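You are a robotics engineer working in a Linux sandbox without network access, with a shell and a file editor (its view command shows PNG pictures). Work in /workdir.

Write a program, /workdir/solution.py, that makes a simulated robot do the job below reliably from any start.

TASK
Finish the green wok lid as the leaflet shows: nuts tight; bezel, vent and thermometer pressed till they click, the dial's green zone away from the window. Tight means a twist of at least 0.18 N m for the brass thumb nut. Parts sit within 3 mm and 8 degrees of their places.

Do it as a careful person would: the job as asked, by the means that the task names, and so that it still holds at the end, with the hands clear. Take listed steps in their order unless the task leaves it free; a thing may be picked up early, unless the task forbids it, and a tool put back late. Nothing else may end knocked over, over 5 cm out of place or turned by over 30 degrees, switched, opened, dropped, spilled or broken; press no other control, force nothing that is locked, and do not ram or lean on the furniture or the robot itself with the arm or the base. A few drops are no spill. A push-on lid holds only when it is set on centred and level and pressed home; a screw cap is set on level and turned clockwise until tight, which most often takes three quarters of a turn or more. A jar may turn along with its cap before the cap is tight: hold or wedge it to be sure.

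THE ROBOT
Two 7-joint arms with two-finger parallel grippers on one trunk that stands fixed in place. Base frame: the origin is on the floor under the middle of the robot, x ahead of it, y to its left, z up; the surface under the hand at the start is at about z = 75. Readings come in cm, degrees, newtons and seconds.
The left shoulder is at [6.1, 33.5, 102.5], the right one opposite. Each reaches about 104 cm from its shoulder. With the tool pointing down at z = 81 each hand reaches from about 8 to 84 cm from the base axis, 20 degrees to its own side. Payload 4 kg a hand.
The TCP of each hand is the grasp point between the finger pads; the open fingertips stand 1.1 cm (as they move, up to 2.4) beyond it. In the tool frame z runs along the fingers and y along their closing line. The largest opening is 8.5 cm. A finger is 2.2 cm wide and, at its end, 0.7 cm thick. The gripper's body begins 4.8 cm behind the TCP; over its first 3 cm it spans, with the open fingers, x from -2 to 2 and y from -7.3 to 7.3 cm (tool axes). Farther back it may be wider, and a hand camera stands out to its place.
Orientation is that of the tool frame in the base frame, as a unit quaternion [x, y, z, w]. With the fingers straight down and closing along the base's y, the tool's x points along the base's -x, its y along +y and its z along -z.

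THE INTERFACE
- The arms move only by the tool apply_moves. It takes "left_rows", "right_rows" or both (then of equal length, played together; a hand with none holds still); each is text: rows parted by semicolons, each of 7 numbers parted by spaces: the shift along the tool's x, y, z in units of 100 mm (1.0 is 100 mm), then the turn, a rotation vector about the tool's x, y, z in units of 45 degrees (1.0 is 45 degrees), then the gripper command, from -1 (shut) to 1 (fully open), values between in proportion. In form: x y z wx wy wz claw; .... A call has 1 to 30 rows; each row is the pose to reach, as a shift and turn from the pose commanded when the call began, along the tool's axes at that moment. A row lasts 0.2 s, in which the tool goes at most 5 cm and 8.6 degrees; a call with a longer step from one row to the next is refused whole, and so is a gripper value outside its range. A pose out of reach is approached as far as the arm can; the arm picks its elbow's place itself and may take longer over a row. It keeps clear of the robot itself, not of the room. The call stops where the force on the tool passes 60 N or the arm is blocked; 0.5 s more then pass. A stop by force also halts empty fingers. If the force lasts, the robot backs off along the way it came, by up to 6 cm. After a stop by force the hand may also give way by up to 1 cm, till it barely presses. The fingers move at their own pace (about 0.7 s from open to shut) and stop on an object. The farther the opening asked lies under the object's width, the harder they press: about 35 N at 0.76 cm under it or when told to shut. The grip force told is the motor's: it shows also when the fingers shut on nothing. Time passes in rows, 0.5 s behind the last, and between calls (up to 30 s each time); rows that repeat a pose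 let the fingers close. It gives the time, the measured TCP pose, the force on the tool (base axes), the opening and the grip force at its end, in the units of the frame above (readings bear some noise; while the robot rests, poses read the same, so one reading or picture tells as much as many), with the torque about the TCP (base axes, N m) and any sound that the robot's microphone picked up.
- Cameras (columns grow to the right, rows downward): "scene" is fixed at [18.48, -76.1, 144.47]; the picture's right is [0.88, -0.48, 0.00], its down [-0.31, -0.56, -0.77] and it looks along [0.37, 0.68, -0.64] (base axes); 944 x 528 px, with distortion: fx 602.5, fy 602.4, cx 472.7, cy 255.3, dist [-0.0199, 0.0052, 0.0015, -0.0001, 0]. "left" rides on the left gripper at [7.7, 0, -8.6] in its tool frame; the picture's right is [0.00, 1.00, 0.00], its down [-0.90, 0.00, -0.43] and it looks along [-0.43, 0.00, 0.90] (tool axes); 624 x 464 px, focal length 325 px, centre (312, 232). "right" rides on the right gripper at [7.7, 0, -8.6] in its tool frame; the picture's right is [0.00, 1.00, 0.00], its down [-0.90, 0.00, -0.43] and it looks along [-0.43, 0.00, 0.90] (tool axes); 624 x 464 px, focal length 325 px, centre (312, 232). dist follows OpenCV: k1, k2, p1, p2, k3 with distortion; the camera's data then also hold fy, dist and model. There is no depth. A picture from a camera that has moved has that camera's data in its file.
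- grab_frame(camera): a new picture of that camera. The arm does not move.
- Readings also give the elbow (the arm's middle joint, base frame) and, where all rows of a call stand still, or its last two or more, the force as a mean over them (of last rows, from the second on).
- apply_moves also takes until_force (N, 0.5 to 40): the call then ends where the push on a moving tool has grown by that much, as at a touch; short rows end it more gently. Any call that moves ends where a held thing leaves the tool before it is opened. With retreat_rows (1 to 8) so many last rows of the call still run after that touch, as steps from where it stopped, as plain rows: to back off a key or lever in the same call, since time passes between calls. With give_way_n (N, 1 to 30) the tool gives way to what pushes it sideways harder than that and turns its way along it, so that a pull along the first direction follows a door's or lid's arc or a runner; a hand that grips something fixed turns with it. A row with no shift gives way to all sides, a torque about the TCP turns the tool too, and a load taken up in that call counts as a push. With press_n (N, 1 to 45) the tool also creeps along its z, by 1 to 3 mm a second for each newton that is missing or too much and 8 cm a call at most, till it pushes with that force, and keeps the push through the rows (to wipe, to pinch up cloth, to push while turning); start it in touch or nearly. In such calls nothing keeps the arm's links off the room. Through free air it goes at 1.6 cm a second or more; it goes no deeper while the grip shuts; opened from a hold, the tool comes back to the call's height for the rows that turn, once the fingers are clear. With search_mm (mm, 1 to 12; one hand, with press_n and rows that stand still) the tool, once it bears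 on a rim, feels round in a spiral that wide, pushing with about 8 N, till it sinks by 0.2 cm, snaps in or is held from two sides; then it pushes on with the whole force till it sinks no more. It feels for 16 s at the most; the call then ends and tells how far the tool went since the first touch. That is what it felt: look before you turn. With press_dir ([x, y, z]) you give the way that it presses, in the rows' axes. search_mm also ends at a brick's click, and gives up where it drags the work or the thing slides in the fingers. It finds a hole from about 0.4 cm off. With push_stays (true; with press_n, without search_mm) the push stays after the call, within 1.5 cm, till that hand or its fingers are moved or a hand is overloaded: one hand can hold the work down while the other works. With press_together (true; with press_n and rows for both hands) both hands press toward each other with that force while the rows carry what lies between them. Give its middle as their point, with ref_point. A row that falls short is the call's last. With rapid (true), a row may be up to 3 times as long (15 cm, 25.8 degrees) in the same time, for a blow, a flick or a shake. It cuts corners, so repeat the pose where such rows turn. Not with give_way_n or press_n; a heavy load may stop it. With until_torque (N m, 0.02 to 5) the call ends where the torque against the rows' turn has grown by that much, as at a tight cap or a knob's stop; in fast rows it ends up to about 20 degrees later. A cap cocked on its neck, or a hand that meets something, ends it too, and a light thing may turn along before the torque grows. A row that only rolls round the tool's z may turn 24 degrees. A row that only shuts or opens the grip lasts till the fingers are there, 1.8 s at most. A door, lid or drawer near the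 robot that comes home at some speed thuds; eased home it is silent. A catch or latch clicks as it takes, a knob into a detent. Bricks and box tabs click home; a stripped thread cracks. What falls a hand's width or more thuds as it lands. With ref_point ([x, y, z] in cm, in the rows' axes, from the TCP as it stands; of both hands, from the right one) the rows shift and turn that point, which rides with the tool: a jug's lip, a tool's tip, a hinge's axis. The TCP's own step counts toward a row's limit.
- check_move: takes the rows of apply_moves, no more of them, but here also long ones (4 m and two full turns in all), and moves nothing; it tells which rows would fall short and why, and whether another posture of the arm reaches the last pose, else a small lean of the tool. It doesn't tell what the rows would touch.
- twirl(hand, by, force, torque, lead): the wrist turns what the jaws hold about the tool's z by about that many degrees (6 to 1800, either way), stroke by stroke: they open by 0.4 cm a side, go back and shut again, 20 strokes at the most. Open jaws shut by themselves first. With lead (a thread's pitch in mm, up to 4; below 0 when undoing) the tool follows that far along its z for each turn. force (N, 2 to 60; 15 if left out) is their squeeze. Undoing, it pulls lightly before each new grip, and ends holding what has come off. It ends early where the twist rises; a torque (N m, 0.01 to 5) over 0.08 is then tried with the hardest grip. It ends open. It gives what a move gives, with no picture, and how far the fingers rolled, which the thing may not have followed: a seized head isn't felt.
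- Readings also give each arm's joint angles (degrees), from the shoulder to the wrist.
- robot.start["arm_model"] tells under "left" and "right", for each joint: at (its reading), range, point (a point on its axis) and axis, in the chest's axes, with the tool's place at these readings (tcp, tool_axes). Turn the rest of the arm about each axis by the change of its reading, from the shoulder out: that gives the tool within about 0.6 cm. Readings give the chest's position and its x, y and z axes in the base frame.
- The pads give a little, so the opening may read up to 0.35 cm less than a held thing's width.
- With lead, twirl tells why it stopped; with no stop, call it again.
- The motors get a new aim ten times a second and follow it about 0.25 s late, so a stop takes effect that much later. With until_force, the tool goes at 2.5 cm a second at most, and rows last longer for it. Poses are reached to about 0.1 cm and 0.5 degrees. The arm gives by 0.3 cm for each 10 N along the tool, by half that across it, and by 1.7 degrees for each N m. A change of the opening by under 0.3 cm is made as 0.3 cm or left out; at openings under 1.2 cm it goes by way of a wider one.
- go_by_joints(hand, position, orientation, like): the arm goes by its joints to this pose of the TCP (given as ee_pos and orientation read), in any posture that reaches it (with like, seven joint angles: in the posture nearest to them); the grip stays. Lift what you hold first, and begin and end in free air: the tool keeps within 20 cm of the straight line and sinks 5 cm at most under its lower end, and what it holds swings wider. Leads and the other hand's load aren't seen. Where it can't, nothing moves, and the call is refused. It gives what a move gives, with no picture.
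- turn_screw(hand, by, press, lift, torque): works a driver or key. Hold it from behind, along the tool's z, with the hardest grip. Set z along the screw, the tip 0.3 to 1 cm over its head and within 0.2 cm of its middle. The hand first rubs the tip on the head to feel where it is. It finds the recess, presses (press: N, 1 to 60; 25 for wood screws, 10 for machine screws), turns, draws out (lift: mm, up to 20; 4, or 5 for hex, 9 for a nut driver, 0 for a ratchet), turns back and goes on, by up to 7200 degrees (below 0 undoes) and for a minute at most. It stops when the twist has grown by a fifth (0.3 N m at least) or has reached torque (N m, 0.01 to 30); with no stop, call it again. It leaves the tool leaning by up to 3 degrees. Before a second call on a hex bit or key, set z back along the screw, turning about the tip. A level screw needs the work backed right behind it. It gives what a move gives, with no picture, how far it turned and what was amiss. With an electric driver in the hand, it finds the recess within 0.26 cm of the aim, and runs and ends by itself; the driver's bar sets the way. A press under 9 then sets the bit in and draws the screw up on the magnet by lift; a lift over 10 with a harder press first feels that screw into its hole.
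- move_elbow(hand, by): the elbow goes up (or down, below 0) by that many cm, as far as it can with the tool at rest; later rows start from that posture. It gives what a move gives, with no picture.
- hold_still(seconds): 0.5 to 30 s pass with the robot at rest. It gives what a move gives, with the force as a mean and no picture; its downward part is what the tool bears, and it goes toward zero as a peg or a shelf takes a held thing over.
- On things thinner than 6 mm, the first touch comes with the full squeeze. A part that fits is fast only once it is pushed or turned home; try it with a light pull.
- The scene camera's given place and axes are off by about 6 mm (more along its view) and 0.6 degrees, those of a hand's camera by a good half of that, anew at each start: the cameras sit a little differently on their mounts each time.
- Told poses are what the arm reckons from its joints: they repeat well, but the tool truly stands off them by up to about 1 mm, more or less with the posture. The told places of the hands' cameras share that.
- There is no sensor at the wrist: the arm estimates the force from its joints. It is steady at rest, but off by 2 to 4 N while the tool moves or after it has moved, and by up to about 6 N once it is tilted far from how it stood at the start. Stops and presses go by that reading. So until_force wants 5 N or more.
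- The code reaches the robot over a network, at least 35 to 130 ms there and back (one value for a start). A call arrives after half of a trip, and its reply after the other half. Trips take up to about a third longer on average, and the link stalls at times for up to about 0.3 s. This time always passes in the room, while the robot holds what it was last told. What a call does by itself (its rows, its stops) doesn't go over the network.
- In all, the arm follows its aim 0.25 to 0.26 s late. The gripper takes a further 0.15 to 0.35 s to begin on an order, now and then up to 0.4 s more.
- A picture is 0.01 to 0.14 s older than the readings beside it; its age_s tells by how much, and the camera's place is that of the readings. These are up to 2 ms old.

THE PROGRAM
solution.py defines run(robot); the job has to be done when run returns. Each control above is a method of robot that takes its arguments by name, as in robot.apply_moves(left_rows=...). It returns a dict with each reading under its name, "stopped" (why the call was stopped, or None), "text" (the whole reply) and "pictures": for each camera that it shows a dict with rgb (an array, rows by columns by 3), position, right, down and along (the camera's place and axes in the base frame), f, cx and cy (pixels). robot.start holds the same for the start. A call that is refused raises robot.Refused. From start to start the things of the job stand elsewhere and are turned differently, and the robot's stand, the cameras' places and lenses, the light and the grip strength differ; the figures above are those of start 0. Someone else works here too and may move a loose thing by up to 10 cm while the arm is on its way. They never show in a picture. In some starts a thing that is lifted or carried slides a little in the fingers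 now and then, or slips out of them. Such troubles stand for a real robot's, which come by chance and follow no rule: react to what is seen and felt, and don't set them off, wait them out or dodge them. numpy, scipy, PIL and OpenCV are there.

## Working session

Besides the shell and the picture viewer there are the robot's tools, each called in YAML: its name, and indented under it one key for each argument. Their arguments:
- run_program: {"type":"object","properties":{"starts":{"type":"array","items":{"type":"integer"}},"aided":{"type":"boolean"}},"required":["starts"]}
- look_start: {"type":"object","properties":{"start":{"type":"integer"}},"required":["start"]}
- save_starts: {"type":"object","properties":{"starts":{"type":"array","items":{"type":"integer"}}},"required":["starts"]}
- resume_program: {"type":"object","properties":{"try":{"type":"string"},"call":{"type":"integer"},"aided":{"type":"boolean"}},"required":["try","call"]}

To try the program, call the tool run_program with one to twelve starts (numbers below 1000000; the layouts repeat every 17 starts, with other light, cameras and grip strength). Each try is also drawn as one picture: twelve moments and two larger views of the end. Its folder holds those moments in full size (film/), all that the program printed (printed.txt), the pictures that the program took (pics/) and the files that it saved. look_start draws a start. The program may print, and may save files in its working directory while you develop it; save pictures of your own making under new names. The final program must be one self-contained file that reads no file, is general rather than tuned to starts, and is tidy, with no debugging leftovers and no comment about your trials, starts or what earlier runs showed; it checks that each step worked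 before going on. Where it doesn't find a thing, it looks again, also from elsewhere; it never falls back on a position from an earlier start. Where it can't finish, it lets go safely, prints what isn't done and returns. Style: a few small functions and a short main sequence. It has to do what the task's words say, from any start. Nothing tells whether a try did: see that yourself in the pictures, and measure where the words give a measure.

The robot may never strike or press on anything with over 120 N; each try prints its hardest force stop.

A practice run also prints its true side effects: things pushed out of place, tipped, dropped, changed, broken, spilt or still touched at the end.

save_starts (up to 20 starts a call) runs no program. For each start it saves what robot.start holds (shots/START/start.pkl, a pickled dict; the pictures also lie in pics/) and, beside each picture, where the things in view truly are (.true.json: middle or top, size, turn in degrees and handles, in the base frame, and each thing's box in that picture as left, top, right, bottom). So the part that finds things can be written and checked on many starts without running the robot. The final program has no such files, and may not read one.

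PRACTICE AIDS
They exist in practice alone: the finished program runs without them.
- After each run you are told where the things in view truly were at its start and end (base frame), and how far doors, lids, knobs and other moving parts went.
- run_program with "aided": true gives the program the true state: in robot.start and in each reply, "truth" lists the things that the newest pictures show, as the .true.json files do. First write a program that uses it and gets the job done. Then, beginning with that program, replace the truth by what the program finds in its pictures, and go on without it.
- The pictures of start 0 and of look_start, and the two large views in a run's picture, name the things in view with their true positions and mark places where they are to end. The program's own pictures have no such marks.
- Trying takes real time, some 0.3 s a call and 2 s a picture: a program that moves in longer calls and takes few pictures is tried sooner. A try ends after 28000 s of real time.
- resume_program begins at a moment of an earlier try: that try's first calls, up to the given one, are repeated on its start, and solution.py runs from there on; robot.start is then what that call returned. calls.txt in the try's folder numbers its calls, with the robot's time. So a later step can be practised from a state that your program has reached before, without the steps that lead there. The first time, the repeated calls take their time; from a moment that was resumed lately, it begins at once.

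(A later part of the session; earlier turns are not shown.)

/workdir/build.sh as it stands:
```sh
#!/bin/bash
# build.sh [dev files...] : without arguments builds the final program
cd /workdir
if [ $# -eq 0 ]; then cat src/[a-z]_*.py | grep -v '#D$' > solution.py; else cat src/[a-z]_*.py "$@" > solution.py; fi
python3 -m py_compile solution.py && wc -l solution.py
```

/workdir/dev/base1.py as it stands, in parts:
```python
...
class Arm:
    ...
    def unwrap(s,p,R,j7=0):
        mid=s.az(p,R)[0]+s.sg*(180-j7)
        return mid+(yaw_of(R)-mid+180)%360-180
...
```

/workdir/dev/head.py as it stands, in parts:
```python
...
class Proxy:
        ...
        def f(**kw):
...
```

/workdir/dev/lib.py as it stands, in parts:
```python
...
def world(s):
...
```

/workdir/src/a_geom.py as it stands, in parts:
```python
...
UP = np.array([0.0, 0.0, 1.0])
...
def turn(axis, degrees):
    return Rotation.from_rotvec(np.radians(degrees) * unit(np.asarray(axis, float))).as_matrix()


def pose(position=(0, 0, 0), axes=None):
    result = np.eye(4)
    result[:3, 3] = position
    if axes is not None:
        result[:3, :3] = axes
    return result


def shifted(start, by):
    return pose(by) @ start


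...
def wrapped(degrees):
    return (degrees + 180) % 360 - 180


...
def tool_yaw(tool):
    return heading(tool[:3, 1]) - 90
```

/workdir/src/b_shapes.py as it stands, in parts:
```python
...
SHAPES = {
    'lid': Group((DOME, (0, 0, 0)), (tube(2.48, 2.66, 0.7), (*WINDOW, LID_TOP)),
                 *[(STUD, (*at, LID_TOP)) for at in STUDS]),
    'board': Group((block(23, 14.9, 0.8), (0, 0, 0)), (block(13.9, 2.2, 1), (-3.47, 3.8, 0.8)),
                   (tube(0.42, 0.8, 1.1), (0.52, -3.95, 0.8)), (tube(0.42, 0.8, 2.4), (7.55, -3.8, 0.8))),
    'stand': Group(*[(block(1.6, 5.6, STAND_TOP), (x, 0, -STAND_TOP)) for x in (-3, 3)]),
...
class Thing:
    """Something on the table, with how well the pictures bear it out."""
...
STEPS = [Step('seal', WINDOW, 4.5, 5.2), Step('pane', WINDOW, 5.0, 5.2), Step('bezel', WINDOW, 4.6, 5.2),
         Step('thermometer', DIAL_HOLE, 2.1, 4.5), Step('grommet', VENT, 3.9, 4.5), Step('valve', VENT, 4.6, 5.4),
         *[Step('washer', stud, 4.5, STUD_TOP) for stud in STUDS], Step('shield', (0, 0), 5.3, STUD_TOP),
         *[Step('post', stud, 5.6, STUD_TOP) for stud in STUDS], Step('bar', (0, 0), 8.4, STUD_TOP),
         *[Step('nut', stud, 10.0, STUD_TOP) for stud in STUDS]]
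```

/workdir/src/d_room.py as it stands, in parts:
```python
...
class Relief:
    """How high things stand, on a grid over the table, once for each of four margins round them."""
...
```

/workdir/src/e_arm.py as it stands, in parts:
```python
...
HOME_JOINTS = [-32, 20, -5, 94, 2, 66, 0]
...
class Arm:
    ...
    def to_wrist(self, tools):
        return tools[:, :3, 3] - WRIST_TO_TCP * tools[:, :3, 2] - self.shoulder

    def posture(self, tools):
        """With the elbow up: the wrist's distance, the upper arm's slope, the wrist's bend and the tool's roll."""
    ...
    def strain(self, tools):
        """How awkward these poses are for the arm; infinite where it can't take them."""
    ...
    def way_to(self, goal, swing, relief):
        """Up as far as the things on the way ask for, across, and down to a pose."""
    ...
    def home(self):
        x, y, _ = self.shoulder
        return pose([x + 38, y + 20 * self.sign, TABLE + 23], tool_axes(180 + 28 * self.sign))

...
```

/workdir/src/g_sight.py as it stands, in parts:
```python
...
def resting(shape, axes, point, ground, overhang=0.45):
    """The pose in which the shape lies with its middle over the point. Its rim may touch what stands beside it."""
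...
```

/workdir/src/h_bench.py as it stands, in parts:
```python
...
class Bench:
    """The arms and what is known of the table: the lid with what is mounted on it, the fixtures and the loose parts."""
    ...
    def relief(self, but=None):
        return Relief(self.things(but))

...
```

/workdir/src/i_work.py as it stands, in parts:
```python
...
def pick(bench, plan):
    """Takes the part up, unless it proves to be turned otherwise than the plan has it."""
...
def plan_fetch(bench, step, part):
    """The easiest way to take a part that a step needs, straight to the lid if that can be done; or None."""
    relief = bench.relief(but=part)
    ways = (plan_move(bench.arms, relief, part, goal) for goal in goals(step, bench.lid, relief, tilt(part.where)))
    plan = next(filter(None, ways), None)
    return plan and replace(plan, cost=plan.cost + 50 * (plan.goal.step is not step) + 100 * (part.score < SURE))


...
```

run_program:
  starts: [126,127,128,129,130,131,132,133,134,135,136,137]

```text
start 126: the program ran to its end; ended at 967 s after 289 calls; force stops 0; side effects: none; picture: runs/025_start126/film.png
truly, at the start (base frame, cm): green wok lid middle [49.2, 0.8, 80.5], turned 92.0 degrees; orange window seal middle [58.1, 33.3, 77.0], turned -90.0 degrees; window pane middle [65.2, 33.1, 77.0], turned -96.0 degrees; heat shield middle [75.3, -21.5, 76.3], turned -91.0 degrees; beech lid bar middle [68.1, -19.6, 75.8], turned -93.0 degrees; white heat washer middle [54.9, -23.9, 75.4], turned -50.0 degrees; black lid post middle [58.6, -34.4, 76.4], turned 71.0 degrees; white heat washer middle [82.6, -26.4, 75.4], turned 77.0 degrees; black lid post middle [76.0, 3.0, 76.4], turned -25.0 degrees; window bezel middle [77.7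, 29.7, 76.2], turned 145.0 degrees; black vent grommet middle [61.8, 41.1, 75.7], turned 67.0 degrees; red steam valve middle [77.2, 19.8, 76.0], turned 32.0 degrees; lid thermometer middle [68.7, 8.7, 76.8], turned -66.0 degrees; brass thumb nut middle [62.9, -23.4, 75.7], turned 74.0 degrees; brass thumb nut middle [66.5, -1.9, 75.7], turned 78.0 degrees
truly, at the end (base frame, cm): green wok lid middle [49.0, 1.3, 80.5], turned 91.0 degrees; window pane middle [54.6, 1.4, 80.2], turned -126.0 degrees; heat shield middle [49.0, 1.3, 80.4], turned -90.0 degrees; beech lid bar middle [49.1, 1.3, 84.2], turned -89.0 degrees; black lid post middle [49.1, -3.9, 82.0], turned 101.0 degrees; black lid post middle [49.0, 6.5, 82.0], turned -34.0 degrees; window bezel middle [54.6, 1.3, 80.2], turned 157.0 degrees; black vent grommet middle [43.2, -2.8, 79.7], turned 19.0 degrees; red steam valve middle [43.2, -2.8, 80.6], turned -8.0 degrees; lid thermometer middle [43.4, 4.8, 78.9], turned 90.0 degrees; brass thumb nut middle [49.0, -3.9, 85.6], turned 70.0 degrees; brass thumb nut middle [48.9, 6.5, 85.6], turned 60.0 degrees; eye nut middle [56.3, 54.4, 77.0], turned -90.0 degrees; eye nut middle [56.3, 61.2, 77.0], turned -90.0 degrees; green grip end middle [63.3, 54.4, 76.5], turned -90.0 degrees; black grip end middle [63.3, 61.2, 76.5], turned -90.0 degrees
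The lid is finished.

start 127: the program ran to its end; ended at 910 s after 277 calls; force stops 0; side effects: none; picture: runs/025_start127/film.png
truly, at the start (base frame, cm): green wok lid middle [60.3, -11.0, 80.5], turned -90.0 degrees; orange window seal middle [53.8, 18.1, 77.0], turned -96.0 degrees; window pane middle [60.9, 17.9, 77.0], turned -85.0 degrees; heat shield middle [70.8, -36.5, 76.3], turned -90.0 degrees; beech lid bar middle [59.2, -50.5, 75.8], turned 16.0 degrees; white heat washer middle [58.8, -37.6, 75.4], turned -40.0 degrees; black lid post middle [65.0, -36.3, 76.4], turned 94.0 degrees; white heat washer middle [75.6, -30.0, 75.4], turned 166.0 degrees; black lid post middle [36.5, -37.1, 76.4], turned 157.0 degrees; window bezel middle [65.7, 30.1, 75.6], turned -94.0 degrees; black vent grommet middle [66.8, 17.9, 76.5], turned 108.0 degrees; red steam valve middle [52.8, 5.7, 76.0], turned -26.0 degrees; lid thermometer middle [85.0, 15.3, 76.8], turned -128.0 degrees; brass thumb nut middle [37.8, -14.2, 75.7], turned 40.0 degrees; brass thumb nut middle [46.4, -40.4, 75.7], turned -45.0 degrees; eye nut middle [51.3, 39.4, 77.0], turned -90.0 degrees
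truly, at the end (base frame, cm): green wok lid middle [60.2, -11.2, 80.5], turned -91.0 degrees; window pane middle [54.6, -11.1, 80.2], turned -116.0 degrees; heat shield middle [60.2, -11.2, 80.4], turned -90.0 degrees; beech lid bar middle [60.2, -11.2, 84.2], turned 90.0 degrees; black lid post middle [60.2, -6.0, 82.0], turned 124.0 degrees; black lid post middle [60.2, -16.4, 82.0], turned 177.0 degrees; window bezel middle [54.6, -11.1, 80.2], turned -135.0 degrees; black vent grommet middle [66.0, -7.2, 79.7], turned 85.0 degrees; red steam valve middle [66.0, -7.2, 80.6], turned -48.0 degrees; lid thermometer middle [65.8, -14.8, 78.9], turned -91.0 degrees; brass thumb nut middle [60.3, -6.0, 85.6], turned 27.0 degrees; brass thumb nut middle [60.2, -16.4, 85.6], turned -46.0 degrees; eye nut middle [51.3, 53.0, 77.0], turned -90.0 degrees; eye nut middle [51.3, 46.2, 77.0], turned -90.0 degrees; beech grip end middle [58.3, 53.0, 76.5], turned -90.0 degrees; eye nut middle [51.3, 39.4, 77.0], turned -90.0 degrees
The lid is finished.

start 128: the program ran to its end; ended at 914 s after 276 calls; force stops 0; side effects: none; picture: runs/025_start128/film.png
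truly, at the start (base frame, cm): green wok lid middle [62.3, -6.2, 80.5], turned -94.0 degrees; orange window seal middle [53.1, 23.3, 77.0], turned -90.0 degrees; window pane middle [60.9, 23.3, 77.0], turned -90.0 degrees; heat shield middle [70.8, -31.5, 76.3], turned -90.0 degrees; beech lid bar middle [63.8, -30.5, 75.8], turned -106.0 degrees; white heat washer middle [54.4, -42.1, 75.4], turned 39.0 degrees; black lid post middle [41.5, -1.8, 76.4], turned -133.0 degrees; white heat washer middle [52.8, -26.4, 75.4], turned -10.0 degrees; black lid post middle [36.6, -13.1, 76.4], turned 112.0 degrees; window bezel middle [74.3, 22.9, 76.1], turned -69.0 degrees; black vent grommet middle [45.5, 12.3, 75.7], turned -155.0 degrees; red steam valve middle [55.6, 29.7, 76.0], turned 135.0 degrees; lid thermometer middle [73.9, 13.7, 76.8], turned -57.0 degrees; brass thumb nut middle [47.2, -28.2, 75.7], turned 57.0 degrees; brass thumb nut middle [59.3, -43.8, 75.7], turned -72.0 degrees; eye nut middle [51.3, 44.4, 77.0], turned -90.0 degrees
truly, at the end (base frame, cm): green wok lid middle [62.3, -6.3, 80.5], turned -94.0 degrees; window pane middle [56.7, -5.9, 80.2], turned -114.0 degrees; heat shield middle [62.3, -6.4, 80.4], turned -94.0 degrees; beech lid bar middle [62.4, -6.3, 84.2], turned -94.0 degrees; black lid post middle [62.0, -11.5, 82.0], turned -156.0 degrees; black lid post middle [62.8, -1.1, 82.0], turned 138.0 degrees; window bezel middle [56.8, -5.9, 80.2], turned -96.0 degrees; black vent grommet middle [68.4, -2.7, 79.7], turned -152.0 degrees; red steam valve middle [68.4, -2.7, 80.6], turned 90.0 degrees; lid thermometer middle [67.7, -10.3, 78.9], turned -94.0 degrees; black grip end middle [58.3, 51.2, 76.5], turned -90.0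 degrees; beech grip end middle [58.3, 58.0, 76.5], turned -90.0 degrees; beech long grip middle [65.8, 51.2, 78.1], turned -90.0 degrees; black long grip middle [65.8, 58.0, 78.1], turned -90.0 degrees; green long grip middle [65.8, 44.4, 78.1], turned -90.0 degrees
The lid is finished.

start 129: the program ran to its end; ended at 1173 s after 432 calls; force stops 0; side effects: none; picture: runs/025_start129/film.png
truly, at the start (base frame, cm): green wok lid middle [60.8, -12.0, 80.5], turned 180.0 degrees; orange window seal middle [53.4, 17.8, 77.0], turned -81.0 degrees; window pane middle [61.6, 17.9, 77.0], turned -100.0 degrees; heat shield middle [70.8, -36.5, 76.3], turned -90.0 degrees; beech lid bar middle [60.5, -45.0, 75.8], turned 113.0 degrees; white heat washer middle [45.9, -34.2, 75.4], turned -69.0 degrees; black lid post middle [41.9, -40.7, 76.4], turned -42.0 degrees; white heat washer middle [31.0, -26.5, 75.4], turned -2.0 degrees; black lid post middle [53.6, -30.8, 76.4], turned -72.0 degrees; window bezel middle [72.3, 10.5, 76.3], turned 66.0 degrees; black vent grommet middle [42.9, 1.7, 75.7], turned -157.0 degrees; red steam valve middle [46.0, 19.4, 76.0], turned 107.0 degrees; lid thermometer middle [80.2, 24.7, 76.8], turned -128.0 degrees; brass thumb nut middle [41.8, -23.9, 75.7], turned -163.0 degrees; brass thumb nut middle [40.8, -47.5, 75.7], turned -73.0 degrees; eye nut middle [51.3, 39.4, 77.0], turned -90.0 degrees
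truly, at the end (base frame, cm): green wok lid middle [60.7, -12.0, 80.5], turned 179.0 degrees; window pane middle [60.9, -6.5, 80.2], turned -123.0 degrees; heat shield middle [60.8, -11.9, 80.4], turned -1.0 degrees; beech lid bar middle [60.7, -12.0, 84.2], turned 179.0 degrees; white heat washer middle [55.6, -11.9, 79.9], turned -53.0 degrees; black lid post middle [55.6, -11.9, 82.0], turned -2.0 degrees; black lid post middle [66.0, -12.0, 82.0], turned -61.0 degrees; window bezel middle [60.9, -6.4, 80.2], turned 38.0 degrees; black vent grommet middle [64.6, -17.8, 79.7], turned 180.0 degrees; red steam valve middle [64.6, -17.8, 80.6], turned 65.0 degrees; lid thermometer middle [57.0, -17.5, 78.9], turned 180.0 degrees; brass thumb nut middle [43.7, -27.2, 75.7], turned -139.0 degrees; brass thumb nut middle [65.9, -12.1, 85.6], turned -70.0 degrees; eye nut middle [51.3, 53.0, 77.0], turned -90.0 degrees; eye nut middle [51.3, 46.2, 77.0], turned -90.0 degrees; beech grip end middle [58.3, 53.0, 76.5], turned -90.0 degrees
nut: the nut has left the fingers
nut: the left arm did not get through: it fell short
nut: the left arm did not get through: it fell short
nut: the left arm did not get through: it fell short
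nut: the left arm did not get through: it fell short
nut: the left arm did not get through: it fell short
Not done: nut

start 130: the program ran to its end; ended at 948 s after 286 calls; force stops 0; side effects: none; picture: runs/025_start130/film.png
truly, at the start (base frame, cm): green wok lid middle [62.5, -7.5, 80.5], turned -89.0 degrees; orange window seal middle [53.1, 23.3, 77.0], turned -90.0 degrees; window pane middle [60.9, 23.3, 77.0], turned -90.0 degrees; heat shield middle [70.8, -31.5, 76.3], turned -90.0 degrees; beech lid bar middle [61.8, -43.0, 75.8], turned 54.0 degrees; white heat washer middle [48.4, -34.4, 75.4], turned -97.0 degrees; black lid post middle [58.7, -26.1, 76.4], turned -44.0 degrees; white heat washer middle [30.4, -22.6, 75.4], turned 35.0 degrees; black lid post middle [58.3, -32.6, 76.4], turned 112.0 degrees; window bezel middle [81.3, 17.5, 75.6], turned -11.0 degrees; black vent grommet middle [80.7, 29.8, 75.7], turned 92.0 degrees; red steam valve middle [52.7, 11.5, 76.0], turned -70.0 degrees; lid thermometer middle [40.4, 14.7, 76.8], turned -69.0 degrees; brass thumb nut middle [37.2, -6.5, 75.7], turned 32.0 degrees; brass thumb nut middle [39.2, -14.7, 75.7], turned 44.0 degrees
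truly, at the end (base frame, cm): green wok lid middle [62.4, -7.1, 80.5], turned -90.0 degrees; window pane middle [56.7, -7.1, 80.2], turned -120.0 degrees; heat shield middle [62.4, -7.2, 80.4], turned -90.0 degrees; beech lid bar middle [62.3, -7.1, 84.2], turned 90.0 degrees; black lid post middle [62.4, -2.0, 82.0], turned -23.0 degrees; black lid post middle [62.5, -12.3, 82.0], turned 131.0 degrees; window bezel middle [56.8, -7.2, 80.2], turned -40.0 degrees; black vent grommet middle [68.2, -3.1, 79.7], turned 63.0 degrees; red steam valve middle [68.2, -3.1, 80.6], turned -141.0 degrees; lid thermometer middle [68.0, -10.7, 78.9], turned -89.0 degrees; brass thumb nut middle [62.4, -12.3, 85.6], turned -20.0 degrees; brass thumb nut middle [62.4, -1.9, 85.6], turned 38.0 degrees; eye nut middle [51.3, 44.4, 77.0], turned -90.0 degrees; black grip end middle [58.3, 51.2, 76.5], turned -90.0 degrees; green grip end middle [58.3, 44.4, 76.5], turned -90.0 degrees; beech long grip middle [65.8, 51.2, 78.1], turned -90.0 degrees
The lid is finished.

start 131: the program ran to its end; ended at 930 s after 287 calls; force stops 0; side effects: none; picture: runs/025_start131/film.png
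truly, at the start (base frame, cm): green wok lid middle [64.2, 5.0, 80.5], turned -2.0 degrees; orange window seal middle [58.1, 33.3, 77.0], turned -90.0 degrees; window pane middle [65.8, 33.4, 77.0], turned -85.0 degrees; heat shield middle [75.8, -21.5, 76.3], turned -90.0 degrees; beech lid bar middle [65.5, -18.0, 75.8], turned -99.0 degrees; white heat washer middle [57.1, -25.8, 75.4], turned -80.0 degrees; black lid post middle [53.6, -37.4, 76.4], turned 125.0 degrees; white heat washer middle [86.4, -18.0, 75.4], turned 159.0 degrees; black lid post middle [51.3, -31.6, 76.4], turned -86.0 degrees; window bezel middle [52.5, 43.5, 75.6], turned 17.0 degrees; black vent grommet middle [50.2, 28.6, 75.7], turned 104.0 degrees; red steam valve middle [68.1, 42.2, 76.0], turned 98.0 degrees; lid thermometer middle [62.2, 26.2, 77.6], turned 144.0 degrees; brass thumb nut middle [57.7, -14.8, 75.7], turned 166.0 degrees; brass thumb nut middle [73.5, -34.3, 75.7], turned -170.0 degrees; eye nut middle [56.3, 54.4, 77.0], turned -90.0 degrees
truly, at the end (base frame, cm): green wok lid middle [64.3, 5.0, 80.5], turned -4.0 degrees; window pane middle [63.9, -0.5, 80.2], turned -119.0 degrees; heat shield middle [64.3, 5.1, 80.4], turned 176.0 degrees; beech lid bar middle [64.3, 5.0, 84.2], turned 175.0 degrees; black lid post middle [69.6, 4.7, 82.0], turned -138.0 degrees; black lid post middle [59.2, 5.4, 82.0], turned -50.0 degrees; window bezel middle [64.0, -0.5, 80.2], turned -28.0 degrees; black vent grommet middle [60.7, 11.1, 79.7], turned 91.0 degrees; red steam valve middle [60.7, 11.1, 80.6], turned 64.0 degrees; lid thermometer middle [68.3, 10.4, 78.9], turned -4.0 degrees; brass thumb nut middle [69.5, 4.7, 85.6], turned 156.0 degrees; brass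 thumb nut middle [59.1, 5.4, 85.6], turned -165.0 degrees; eye nut middle [56.3, 54.4, 77.0], turned -90.0 degrees; eye nut middle [56.3, 61.2, 77.0], turned -90.0 degrees; green grip end middle [63.3, 54.4, 76.5], turned -90.0 degrees; black grip end middle [63.3, 61.2, 76.5], turned -90.0 degrees
The lid is finished.

start 132: the program ran to its end; ended at 1016 s after 320 calls; force stops 0; side effects: none; picture: runs/025_start132/film.png
truly, at the start (base frame, cm): green wok lid middle [60.3, -6.0, 80.5], turned -90.0 degrees; orange window seal middle [53.1, 23.3, 77.0], turned -90.0 degrees; window pane middle [60.9, 23.3, 77.0], turned -90.0 degrees; heat shield middle [70.8, -31.5, 76.3], turned -90.0 degrees; beech lid bar middle [62.0, -34.9, 75.8], turned -107.0 degrees; white heat washer middle [52.2, -33.3, 75.4], turned -151.0 degrees; black lid post middle [38.8, -4.1, 76.4], turned -93.0 degrees; white heat washer middle [76.7, -24.1, 75.4], turned 136.0 degrees; black lid post middle [54.1, -45.7, 76.4], turned 175.0 degrees; window bezel middle [46.9, 14.6, 76.1], turned -103.0 degrees; black vent grommet middle [58.7, 10.5, 76.1], turned 174.0 degrees; red steam valve middle [58.4, 17.7, 76.8], turned -136.0 degrees; lid thermometer middle [38.2, 14.6, 76.8], turned -64.0 degrees; brass thumb nut middle [41.6, -23.5, 75.7], turned 179.0 degrees; brass thumb nut middle [55.0, -26.5, 75.7], turned -124.0 degrees; eye nut middle [51.3, 44.4, 77.0], turned -90.0 degrees
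truly, at the end (base frame, cm): green wok lid middle [60.2, -6.0, 80.5], turned -90.0 degrees; eye nut middle [51.3, 51.2, 77.0], turned -90.0 degrees; eye nut middle [51.3, 58.0, 77.0], turned -90.0 degrees; eye nut middle [51.3, 44.4, 77.0], turned -90.0 degrees; black grip end middle [58.3, 51.2, 76.5], turned -90.0 degrees; beech grip end middle [58.3, 58.0, 76.5], turned -90.0 degrees; green grip end middle [58.3, 44.4, 76.5], turned -90.0 degrees; beech long grip middle [65.8, 51.2, 78.1], turned -90.0 degrees; black long grip middle [65.8, 58.0, 78.1], turned -90.0 degrees; green long grip middle [65.8, 44.4, 78.1], turned -90.0 degrees
shield: the shield has left the fingers
The lid is finished.

start 133: the program ran to its end; ended at 1053 s after 324 calls; force stops 0; side effects: none; picture: runs/025_start133/film.png
truly, at the start (base frame, cm): green wok lid middle [65.3, -6.0, 80.5], turned -90.0 degrees; orange window seal middle [58.1, 23.3, 77.0], turned -90.0 degrees; window pane middle [65.9, 23.3, 77.0], turned -90.0 degrees; heat shield middle [75.8, -31.5, 76.3], turned -90.0 degrees; beech lid bar middle [64.8, -36.1, 75.8], turned -78.0 degrees; white heat washer middle [52.2, -27.8, 75.4], turned 70.0 degrees; black lid post middle [57.4, -28.2, 76.4], turned -88.0 degrees; white heat washer middle [44.6, -41.7, 75.4], turned 112.0 degrees; black lid post middle [46.9, -12.7, 76.4], turned 74.0 degrees; window bezel middle [73.6, 27.5, 76.3], turned -165.0 degrees; black vent grommet middle [70.6, 12.5, 76.5], turned -92.0 degrees; red steam valve middle [48.2, 2.1, 76.0], turned -55.0 degrees; lid thermometer middle [47.0, 28.9, 76.8], turned -122.0 degrees; brass thumb nut middle [85.0, -38.7, 75.7], turned 75.0 degrees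; brass thumb nut middle [54.3, -36.4, 75.7], turned 166.0 degrees; eye nut middle [56.3, 44.4, 77.0], turned -90.0 degrees
truly, at the end (base frame, cm): green wok lid middle [65.4, -5.8, 80.5], turned -91.0 degrees; window pane middle [59.8, -5.7, 80.2], turned -120.0 degrees; heat shield middle [65.4, -5.7, 80.4], turned 90.0 degrees; beech lid bar middle [65.4, -5.7, 84.2], turned -90.0 degrees; black lid post middle [65.4, -0.6, 82.0], turned 75.0 degrees; window bezel middle [59.8, -5.7, 80.2], turned 156.0 degrees; brass thumb nut middle [65.3, -11.0, 85.6], turned 104.0 degrees; brass thumb nut middle [65.4, -0.6, 85.6], turned 178.0 degrees; eye nut middle [56.3, 51.2, 77.0], turned -90.0 degrees; eye nut middle [56.3, 58.0, 77.0], turned -90.0 degrees; eye nut middle [56.3, 44.4, 77.0], turned -90.0 degrees; black grip end middle [63.3, 51.2, 76.5], turned -90.0 degrees; beech grip end middle [63.3, 58.0, 76.5], turned -90.0 degrees; green grip end middle [63.3, 44.4, 76.5], turned -90.0 degrees; beech long grip middle [70.8, 51.2, 78.1], turned -90.0 degrees; black long grip middle [70.8, 58.0, 78.1], turned -90.0 degrees
shield: the shield has left the fingers
The lid is finished.

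start 134: the program ran to its end; ended at 951 s after 304 calls; force stops 0; side effects: none; picture: runs/025_start134/film.png
truly, at the start (base frame, cm): green wok lid middle [62.6, -3.0, 80.5], turned -87.0 degrees; orange window seal middle [53.1, 28.3, 77.0], turned -90.0 degrees; window pane middle [60.7, 27.8, 77.0], turned -95.0 degrees; heat shield middle [70.8, -26.5, 76.3], turned -90.0 degrees; beech lid bar middle [60.2, -30.5, 75.8], turned -87.0 degrees; white heat washer middle [80.4, -34.8, 75.4], turned -153.0 degrees; black lid post middle [54.5, -25.0, 76.4], turned -88.0 degrees; white heat washer middle [37.6, -18.5, 75.4], turned 109.0 degrees; black lid post middle [45.3, -24.2, 76.4], turned 117.0 degrees; window bezel middle [36.6, 30.4, 75.6], turned -152.0 degrees; black vent grommet middle [39.8, -8.6, 75.7], turned -162.0 degrees; red steam valve middle [40.9, 8.0, 76.0], turned -49.0 degrees; lid thermometer middle [40.4, 17.6, 76.8], turned 160.0 degrees; brass thumb nut middle [63.0, -42.8, 75.7], turned 66.0 degrees; brass thumb nut middle [31.9, -18.2, 75.7], turned 101.0 degrees; eye nut middle [51.3, 49.4, 77.0], turned -90.0 degrees
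truly, at the end (base frame, cm): green wok lid middle [62.5, -3.0, 80.5], turned -87.0 degrees; window pane middle [56.9, -3.3, 80.2], turned -123.0 degrees; heat shield middle [62.5, -3.0, 80.4], turned -87.0 degrees; beech lid bar middle [62.5, -2.9, 84.2], turned -87.0 degrees; black lid post middle [62.3, 2.3, 82.0], turned -65.0 degrees; black lid post middle [62.7, -8.1, 82.0], turned 130.0 degrees; window bezel middle [56.9, -3.2, 80.2], turned 178.0 degrees; black vent grommet middle [68.1, 1.3, 79.7], turned -136.0 degrees; red steam valve middle [68.1, 1.3, 80.6], turned -36.0 degrees; lid thermometer middle [68.3, -6.3, 78.9], turned -87.0 degrees; brass thumb nut middle [62.3, 2.2, 85.6], turned 105.0 degrees
nut: the nut has left the fingers
The lid is finished.

start 135: the program ran to its end; ended at 985 s after 309 calls; force stops 0; side effects: none; picture: runs/025_start135/film.png
truly, at the start (base frame, cm): green wok lid middle [60.6, -1.3, 80.5], turned -95.0 degrees; orange window seal middle [53.1, 28.3, 77.0], turned -90.0 degrees; window pane middle [60.6, 28.9, 77.0], turned -94.0 degrees; heat shield middle [70.8, -26.5, 76.3], turned -90.0 degrees; beech lid bar middle [62.1, -26.5, 75.8], turned -81.0 degrees; white heat washer middle [37.1, -25.5, 75.4], turned -112.0 degrees; black lid post middle [49.8, -37.6, 76.4], turned 127.0 degrees; white heat washer middle [53.0, -25.0, 75.4], turned -142.0 degrees; black lid post middle [61.9, -40.9, 76.4], turned -89.0 degrees; window bezel middle [40.8, 31.1, 75.6], turned 15.0 degrees; black vent grommet middle [58.3, 19.0, 76.5], turned 142.0 degrees; red steam valve middle [60.5, 37.1, 76.0], turned -180.0 degrees; lid thermometer middle [83.6, 18.7, 76.8], turned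 -114.0 degrees; brass thumb nut middle [75.9, -22.1, 75.7], turned -131.0 degrees; brass thumb nut middle [40.3, -2.8, 75.7], turned 119.0 degrees; eye nut middle [51.3, 49.4, 77.0], turned -90.0 degrees
truly, at the end (base frame, cm): green wok lid middle [60.5, -1.4, 80.5], turned -95.0 degrees; window pane middle [54.9, -0.8, 80.2], turned -130.0 degrees; heat shield middle [60.5, -1.4, 80.4], turned -95.0 degrees; beech lid bar middle [60.5, -1.4, 84.2], turned -95.0 degrees; white heat washer middle [60.1, -6.5, 79.9], turned -96.0 degrees; black lid post middle [60.0, -6.5, 82.0], turned 161.0 degrees; black lid post middle [60.9, 3.8, 82.0], turned -44.0 degrees; window bezel middle [54.9, -0.9, 80.2], turned 3.0 degrees; black vent grommet middle [66.7, 2.1, 79.7], turned 132.0 degrees; red steam valve middle [66.7, 2.1, 80.6], turned 146.0 degrees; lid thermometer middle [65.8, -5.4, 78.9], turned -95.0 degrees; brass thumb nut middle [60.1, -6.5, 85.6], turned -96.0 degrees; brass thumb nut middle [61.0, 3.8, 85.6], turned 105.0 degrees; eye nut middle [51.3, 56.2, 77.0], turned -90.0 degrees; eye nut middle [51.3, 49.4, 77.0], turned -90.0 degrees; eye nut middle [51.3, 63.0, 77.0], turned -90.0 degrees
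bezel: the bezel is not where it was
The lid is finished.

start 136: the program ran to its end; ended at 1008 s after 322 calls; force stops 0; side effects: none; picture: runs/025_start136/film.png
truly, at the start (base frame, cm): green wok lid middle [67.8, -6.0, 80.5], turned -88.0 degrees; orange window seal middle [57.8, 23.8, 77.0], turned -87.0 degrees; window pane middle [65.9, 23.3, 77.0], turned -90.0 degrees; heat shield middle [75.8, -31.5, 76.3], turned -90.0 degrees; beech lid bar middle [62.8, -36.2, 75.8], turned 125.0 degrees; white heat washer middle [52.8, -27.4, 75.4], turned 1.0 degrees; black lid post middle [42.7, -25.4, 76.4], turned 10.0 degrees; white heat washer middle [49.8, -3.5, 75.4], turned -142.0 degrees; black lid post middle [47.7, -43.6, 76.4], turned 78.0 degrees; window bezel middle [63.9, 33.5, 75.6], turned 136.0 degrees; black vent grommet middle [86.7, 28.9, 75.7], turned 127.0 degrees; red steam valve middle [60.6, 7.8, 76.0], turned 119.0 degrees; lid thermometer middle [45.1, 8.2, 76.8], turned -43.0 degrees; brass thumb nut middle [53.6, -39.9, 75.7], turned 85.0 degrees; brass thumb nut middle [70.3, -24.7, 75.7], turned 132.0 degrees; eye nut middle [56.3, 44.4, 77.0], turned -90.0 degrees
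truly, at the end (base frame, cm): green wok lid middle [66.7, -5.8, 80.5], turned -88.0 degrees; window pane middle [61.1, -5.9, 80.2], turned -120.0 degrees; beech lid bar middle [66.6, -5.7, 84.2], turned 92.0 degrees; white heat washer middle [66.6, -0.5, 79.9], turned -131.0 degrees; window bezel middle [61.1, -5.9, 80.2], turned 100.0 degrees; red steam valve middle [72.4, -1.6, 80.6], turned -62.0 degrees; lid thermometer middle [72.4, -9.2, 78.9], turned -89.0 degrees; brass thumb nut middle [66.5, -0.6, 85.6], turned 128.0 degrees; eye nut middle [56.3, 51.2, 77.0], turned -90.0 degrees; eye nut middle [56.3, 58.0, 77.0], turned -90.0 degrees; eye nut middle [56.3, 44.4, 77.0], turned -90.0 degrees; black grip end middle [63.3, 51.2, 76.5], turned -90.0 degrees; beech grip end middle [63.3, 58.0, 76.5], turned -90.0 degrees; green grip end middle [63.3, 44.4, 76.5], turned -90.0 degrees; beech long grip middle [70.8, 51.2, 78.1], turned -90.0 degrees; black long grip middle [70.8, 58.0, 78.1], turned -90.0 degrees
The lid is finished.

start 137: the program ran to its end; ended at 975 s after 286 calls; force stops 0; side effects: none; picture: runs/025_start137/film.png
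truly, at the start (base frame, cm): green wok lid middle [60.4, -10.0, 80.5], turned -89.0 degrees; orange window seal middle [53.4, 17.9, 77.0], turned -91.0 degrees; window pane middle [60.2, 18.4, 77.0], turned -96.0 degrees; heat shield middle [70.8, -36.5, 76.3], turned -90.0 degrees; beech lid bar middle [61.7, -33.9, 75.8], turned -81.0 degrees; white heat washer middle [86.3, -39.9, 75.4], turned 138.0 degrees; black lid post middle [46.1, -42.8, 76.4], turned -68.0 degrees; white heat washer middle [41.4, -24.1, 75.4], turned 15.0 degrees; black lid post middle [55.1, -42.7, 76.4], turned -56.0 degrees; window bezel middle [85.2, 13.5, 75.6], turned -19.0 degrees; black vent grommet middle [51.8, 11.4, 76.5], turned -84.0 degrees; red steam valve middle [66.9, 14.8, 76.8], turned 87.0 degrees; lid thermometer middle [41.9, 24.3, 76.8], turned -144.0 degrees; brass thumb nut middle [51.1, -31.0, 75.7], turned 172.0 degrees; brass thumb nut middle [71.9, -47.9, 75.7], turned 104.0 degrees; eye nut middle [51.3, 39.4, 77.0], turned -90.0 degrees
truly, at the end (base frame, cm): green wok lid middle [60.6, -10.0, 80.5], turned -89.0 degrees; window pane middle [55.1, -10.2, 80.2], turned -116.0 degrees; heat shield middle [60.6, -10.1, 80.4], turned -89.0 degrees; beech lid bar middle [60.6, -10.0, 84.2], turned -90.0 degrees; black lid post middle [60.7, -15.2, 82.0], turned -37.0 degrees; white heat washer middle [60.6, -4.8, 79.9], turned 32.0 degrees; black lid post middle [60.6, -4.9, 82.0], turned -14.0 degrees; window bezel middle [55.0, -10.1, 80.2], turned -76.0 degrees; red steam valve middle [66.4, -6.0, 80.6], turned 127.0 degrees; lid thermometer middle [66.3, -13.6, 78.9], turned -91.0 degrees; brass thumb nut middle [60.7, -15.2, 85.6], turned 152.0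 degrees; brass thumb nut middle [60.6, -4.8, 85.6], turned 0.0 degrees; eye nut middle [51.3, 53.0, 77.0], turned -90.0 degrees; green long grip middle [65.8, 39.4, 78.1], turned -90.0 degrees
The lid is finished.
```

```bash
cd /workdir; ls runs/025_start129; sed -n 275,345p runs/025_start129/calls.txt | cut -c1-250
```

```text
calls.txt
film
film.png
pics
printed.txt
solution.py
275 737.6 s apply_moves
276 737.8 s grab_frame
277 742.8 s apply_moves
278 750.2 s apply_moves
279 750.4 s grab_frame
280 751.9 s apply_moves
281 753.9 s apply_moves
282 755.2 s apply_moves
283 756.4 s apply_moves
284 756.6 s grab_frame
285 757.4 s apply_moves
286 763.9 s apply_moves
287 766.0 s apply_moves
288 766.1 s grab_frame
289 768.8 s apply_moves
290 768.9 s grab_frame
291 771.2 s apply_moves
292 771.4 s grab_frame
293 773.9 s apply_moves
294 774.0 s grab_frame
295 776.5 s apply_moves
296 778.5 s apply_moves
297 778.6 s grab_frame
298 781.4 s apply_moves
299 781.5 s grab_frame
300 783.8 s apply_moves
301 783.9 s grab_frame
302 786.5 s apply_moves
303 786.7 s grab_frame
304 803.3 s apply_moves
305 803.4 s grab_frame
306 808.1 s apply_moves
307 808.2 s grab_frame
308 819.6 s apply_moves
309 819.7 s grab_frame
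310 824.8 s apply_moves
311 825.0 s grab_frame
312 834.2 s apply_moves
313 840.4 s apply_moves
314 845.8 s apply_moves
315 848.4 s apply_moves
316 848.5 s grab_frame
317 851.2 s apply_moves
318 851.3 s grab_frame
319 853.6 s apply_moves
320 853.7 s grab_frame
321 856.2 s apply_moves
322 856.4 s grab_frame
323 859.2 s apply_moves
324 861.7 s apply_moves
325 861.8 s grab_frame
326 864.6 s apply_moves
327 864.8 s grab_frame
328 867.1 s apply_moves
329 867.2 s grab_frame
330 869.9 s apply_moves
331 870.0 s grab_frame
332 888.0 s apply_moves
333 888.1 s grab_frame
334 893.2 s apply_moves
335 893.3 s grab_frame
336 902.1 s apply_moves
337 908.2 s apply_moves
338 913.6 s apply_moves
339 915.9 s apply_moves
340 916.0 s grab_frame
341 918.7 s apply_moves
342 918.8 s grab_frame
343 921.1 s apply_moves
344 921.2 s grab_frame
345 923.7 s apply_moves
```

View /workdir/runs/025_start129/film.png

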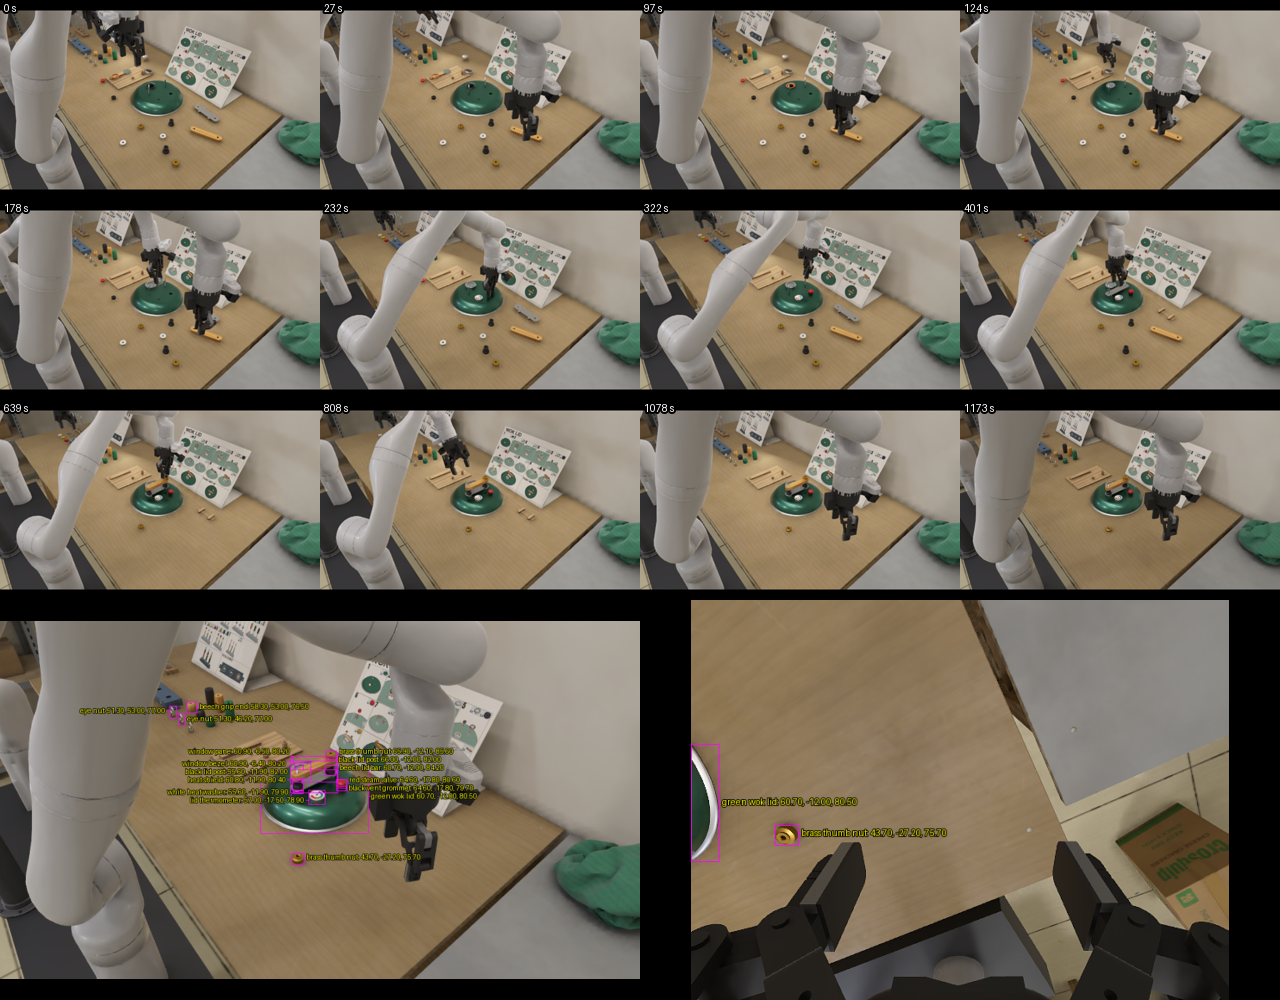

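```bash
cd /workdir; cat dev/mkresume2.py; ls runs/025_start129/pics | tail -30; cat runs/025_start129/pics/$(ls runs/025_start129/pics | grep json | tail -1); cat > /tmp/p129.py <<'E'
exec(open('dev/lib.py').read())
arms,fix,parts=world(129%17)
b=Bench.__new__(Bench); b.arms=arms; b.done=STEPS[:12]+[STEPS[13]]; b.lid=Thing('lid',pose([60.7,-12,75],turn(UP,179)),1); b.lid.shape=b.assembly; b.fixtures={f.name:f for f in fix[1:]}
step=STEPS[12]
part=Thing('nut',resting(SHAPES['nut'],turn([1,0,0],180),np.array([43.7,-27.2,75]),Relief([])),2,sure=True); b.parts=[part]
for a in arms:
    a.readings=dict(a.readings); s=a.side
    a.readings[s+'_ee_pos']=a.home[:3,3]; a.readings[s+'_orientation']=Rotation.from_matrix(a.home[:3,:3]).as_quat(); a.readings[s+'_joint angles']=HOME_JOINTS
for use in ([arms[0]],[arms[1]]):
    b.arms=use; p=plan_fetch(b,step,part)
    if not p: print('none'); continue
    a=p.arm
    print(a.side,'cost',p.cost,'pick',p.pick[:3,3],'z',p.pick[:3,2],'yaw',tool_yaw(p.pick),'posture',np.ravel(a.posture(p.pick[None])),'wrist',a.to_wrist(p.pick[None]),'strain',a.strain(p.pick[None]))
    print('  place',p.place[:3,3],'z',p.place[:3,2],'yaw',tool_yaw(p.place),np.ravel(a.posture(p.place[None])),a.strain(p.place[None]))
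    goal=shifted(p.pick,4.5*UP); sw=wrapped(tool_yaw(goal)-tool_yaw(a.tool))
    for ang in (sw,sw-np.copysign(360,sw)):
        w=a.way_to(goal,ang,b.relief()); P=a.posture(w); print(ang,len(w)); print('  reach',P[0][::2].round(0)); print('  slope',P[1][::2].round(0));print('  bend',P[2][::2].round(0)); print('  roll',np.unwrap(P[3],period=360)[::2].round(0)); print('  wx',a.to_wrist(w)[::2,0].round(0)); print('  wy',a.to_wrist(w)[::2,1].round(0))
E
python3 /tmp/p129.py
```

```text
"""mkresume2.py "[(RUN, call, done_slice, step_index), ...]" : dev build that goes on from several moments; it mounts that step"""
exec(open('dev/lib.py').read())
import re
cfg={}
for run,call,done,idx in eval(sys.argv[1]):
    b=Bench(R(load(f'runs/{run}/start.pkl')))
    L=open(f'runs/{run}/log.txt').read().split('\n')
    k=[i for i,l in enumerate(L) if l.startswith(f'  #{call} ')][0]
    t=int(re.search(r' t(\d+) ',L[k]).group(1))
    l=[l for l in L[:k] if l.startswith(('survey lid','lid met'))][-1]
    x,y=map(float,re.search(r'\[ ?(\S+) +(\S+)',l).groups()); h=float(re.search(r' h(\S+)',l).group(1))
    cfg[t]=({a.side:(a.mount.tolist(),a.shoulder.tolist()) for a in b.arms},done,idx,(x,y,h))
    print(run,t,x,y,h)
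open('dev/resume.py','w').write(f'''
CFG={cfg!r}
def _cfg(robot): return CFG[min(CFG, key=lambda t: abs(t - robot.start['time']))]
def _init(self, robot, side):
    self.robot, self.side, self.readings = robot, side, robot.start
    self.sign = 1 if side == 'left' else -1
    self.mount, self.shoulder = map(np.array, _cfg(robot)[0][side]); self.width = self.opening
    self.load, self.locked = None, 0
Arm.__init__ = _init
def run(robot):
    _, done, idx, (x, y, h) = _cfg(robot)
    bench = Bench(robot); bench.done = STEPS[slice(*done)]; step = STEPS[idx]
    bench.lid = Thing('lid', pose([x, y, 75], turn(UP, h)), 1, bench.assembly)
    globals()['MOST_MOVES'] = 8
    print('RESULT', take_stock(bench, step) or mount(bench, step))
''')
os.system('./build.sh dev/resume.py dev/head.py')
446_left.json
446_left.png
450_right.json
450_right.png
452_right.json
452_right.png
454_right.json
454_right.png
456_right.json
456_right.png
458_right.json
458_right.png
460_right.json
460_right.png
466_left.json
466_left.png
468_left.json
468_left.png
470_left.json
470_left.png
472_left.json
472_left.png
475_right.json
475_right.png
477_right.json
477_right.png
479_right.json
479_right.png
481_right.json
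481_right.png
{"position": [71.3, -40.01, 112.0], "right": [-0.003, -1.0, 0.0011], "down": [-1.0, 0.003, 0.0097], "along": [-0.0098, -0.001, -1.0], "f": 324.8, "cx": 312.0, "cy": 232.0, "age_s": 0.026}left cost 67.53328173572736 pick [ 42.137 -27.476  77.265] z [ 0.853  0.15  -0.5  ] yaw -170.0 posture [  67.054   77.687   73.87  -123.337] wrist [[  9.614 -65.642  -9.74 ]] strain [4.364]
  place [41.146 10.5   77.837] z [-0.5    0.    -0.866] yaw -180.0 [ 55.533  53.636  71.577 -17.49 ] [0.]
-18.0 26
  reach [50. 44. 39. 36. 35. 36. 40. 45. 50. 56. 63. 66. 67.]
  slope [20. 13.  9.  9. 12. 19. 26. 34. 42. 50. 60. 68. 73.]
  bend [65. 53. 43. 35. 32. 35. 42. 49. 58. 66. 74. 77. 75.]
  roll [  -0.  -10.  -25.  -49.  -79. -105. -119. -125. -126. -124. -119. -117. -121.]
  wx [38. 35. 32. 29. 26. 23. 20. 18. 15. 13. 11. 10. 10.]
  wy [ 20.  11.   2.  -7. -15. -23. -32. -39. -47. -55. -62. -66. -66.]
342.0 52
  reach [50. 48. 45. 44. 44. 45. 47. 49. 52. 54. 55. 56. 56. 54. 51. 48. 44. 40. 37. 36. 38. 44. 52. 61. 66. 67.]
  slope [20. 17. 15. 14. 15. 18. 22. 27. 31. 35. 38. 41. 41. 41. 39. 36. 34. 31. 30. 31. 35. 40. 48. 59. 68. 73.]
  bend [65. 60. 56. 55. 56. 60. 65. 71. 77. 81. 84. 84. 81. 76. 68. 59. 47. 36. 27. 24. 28. 37. 50. 67. 77. 75.]
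  roll [  -0.  -20.  -43.  -67.  -92. -114. -133. -149. -164. -177. -190. -201. -212. -221. -229. -234. -235. -231. -215. -187. -161. -142. -129. -120. -117. -121.]
  wx [38. 37. 36. 36. 37. 39. 41. 43. 46. 49. 50. 51. 52. 50. 48. 44. 40. 35. 29. 23. 18. 14. 11. 10. 10. 10.]
  wy [ 20.  16.  11.   6.   1.  -4.  -8. -11. -14. -15. -16. -16. -15. -15. -14. -14. -15. -17. -21. -26. -33. -41. -51. -61. -66. -66.]
right cost 71.28134784755039 pick [ 43.469 -25.89   77.67 ] z [ 0.112 -0.633 -0.766] yaw -80.0 posture [ 42.709  48.023  52.888 -23.639] wrist [[33.531 26.43  -1.101]] strain [0.]
  place [41.52  10.144 77.571] z [-0.754  0.133 -0.643] yaw -9.999999999999986 [  70.256   79.41   104.247 -139.467] [3.351]
128.0 23
  reach [50. 50. 50. 50. 49. 49. 48. 47. 46. 44. 43. 43.]
  slope [20. 22. 25. 27. 29. 32. 32. 33. 33. 33. 39. 42.]
  bend [65. 67. 69. 69. 69. 68. 69. 69. 68. 66. 60. 57.]
  roll [  0.  -9. -17. -24. -28. -32. -35. -36. -37. -37. -32. -29.]
  wx [38. 40. 43. 45. 46. 46. 45. 42. 38. 34. 34. 34.]
  wy [-20. -18. -14.  -9.  -4.   3.  10.  16.  22.  26.  26.  26.]
-232.0 37
  reach [50. 50. 50. 49. 48. 46. 43. 40. 36. 32. 29. 27. 27. 30. 33. 39. 44. 43. 43.]
  slope [20. 21. 22. 23. 22. 21. 20. 18. 15. 13. 11. 10. 12. 16. 21. 27. 33. 39. 42.]
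  bend [65. 66. 67. 65. 63. 58. 52. 44. 34. 23. 12.  5. 18. 31. 43. 54. 66. 60. 57.]
  roll [  0.  16.  30.  43.  55.  66.  76.  86.  95. 104. 123. 239. 290. 304. 312. 318. 323. 328. 331.]
  wx [38. 39. 39. 39. 38. 36. 34. 32. 29. 26. 24. 23. 23. 24. 26. 29. 34. 34. 34.]
  wy [-20. -19. -19. -19. -19. -18. -17. -15. -13.  -9.  -5.   0.   6.  12.  17.  22.  26.  26.  26.]
```

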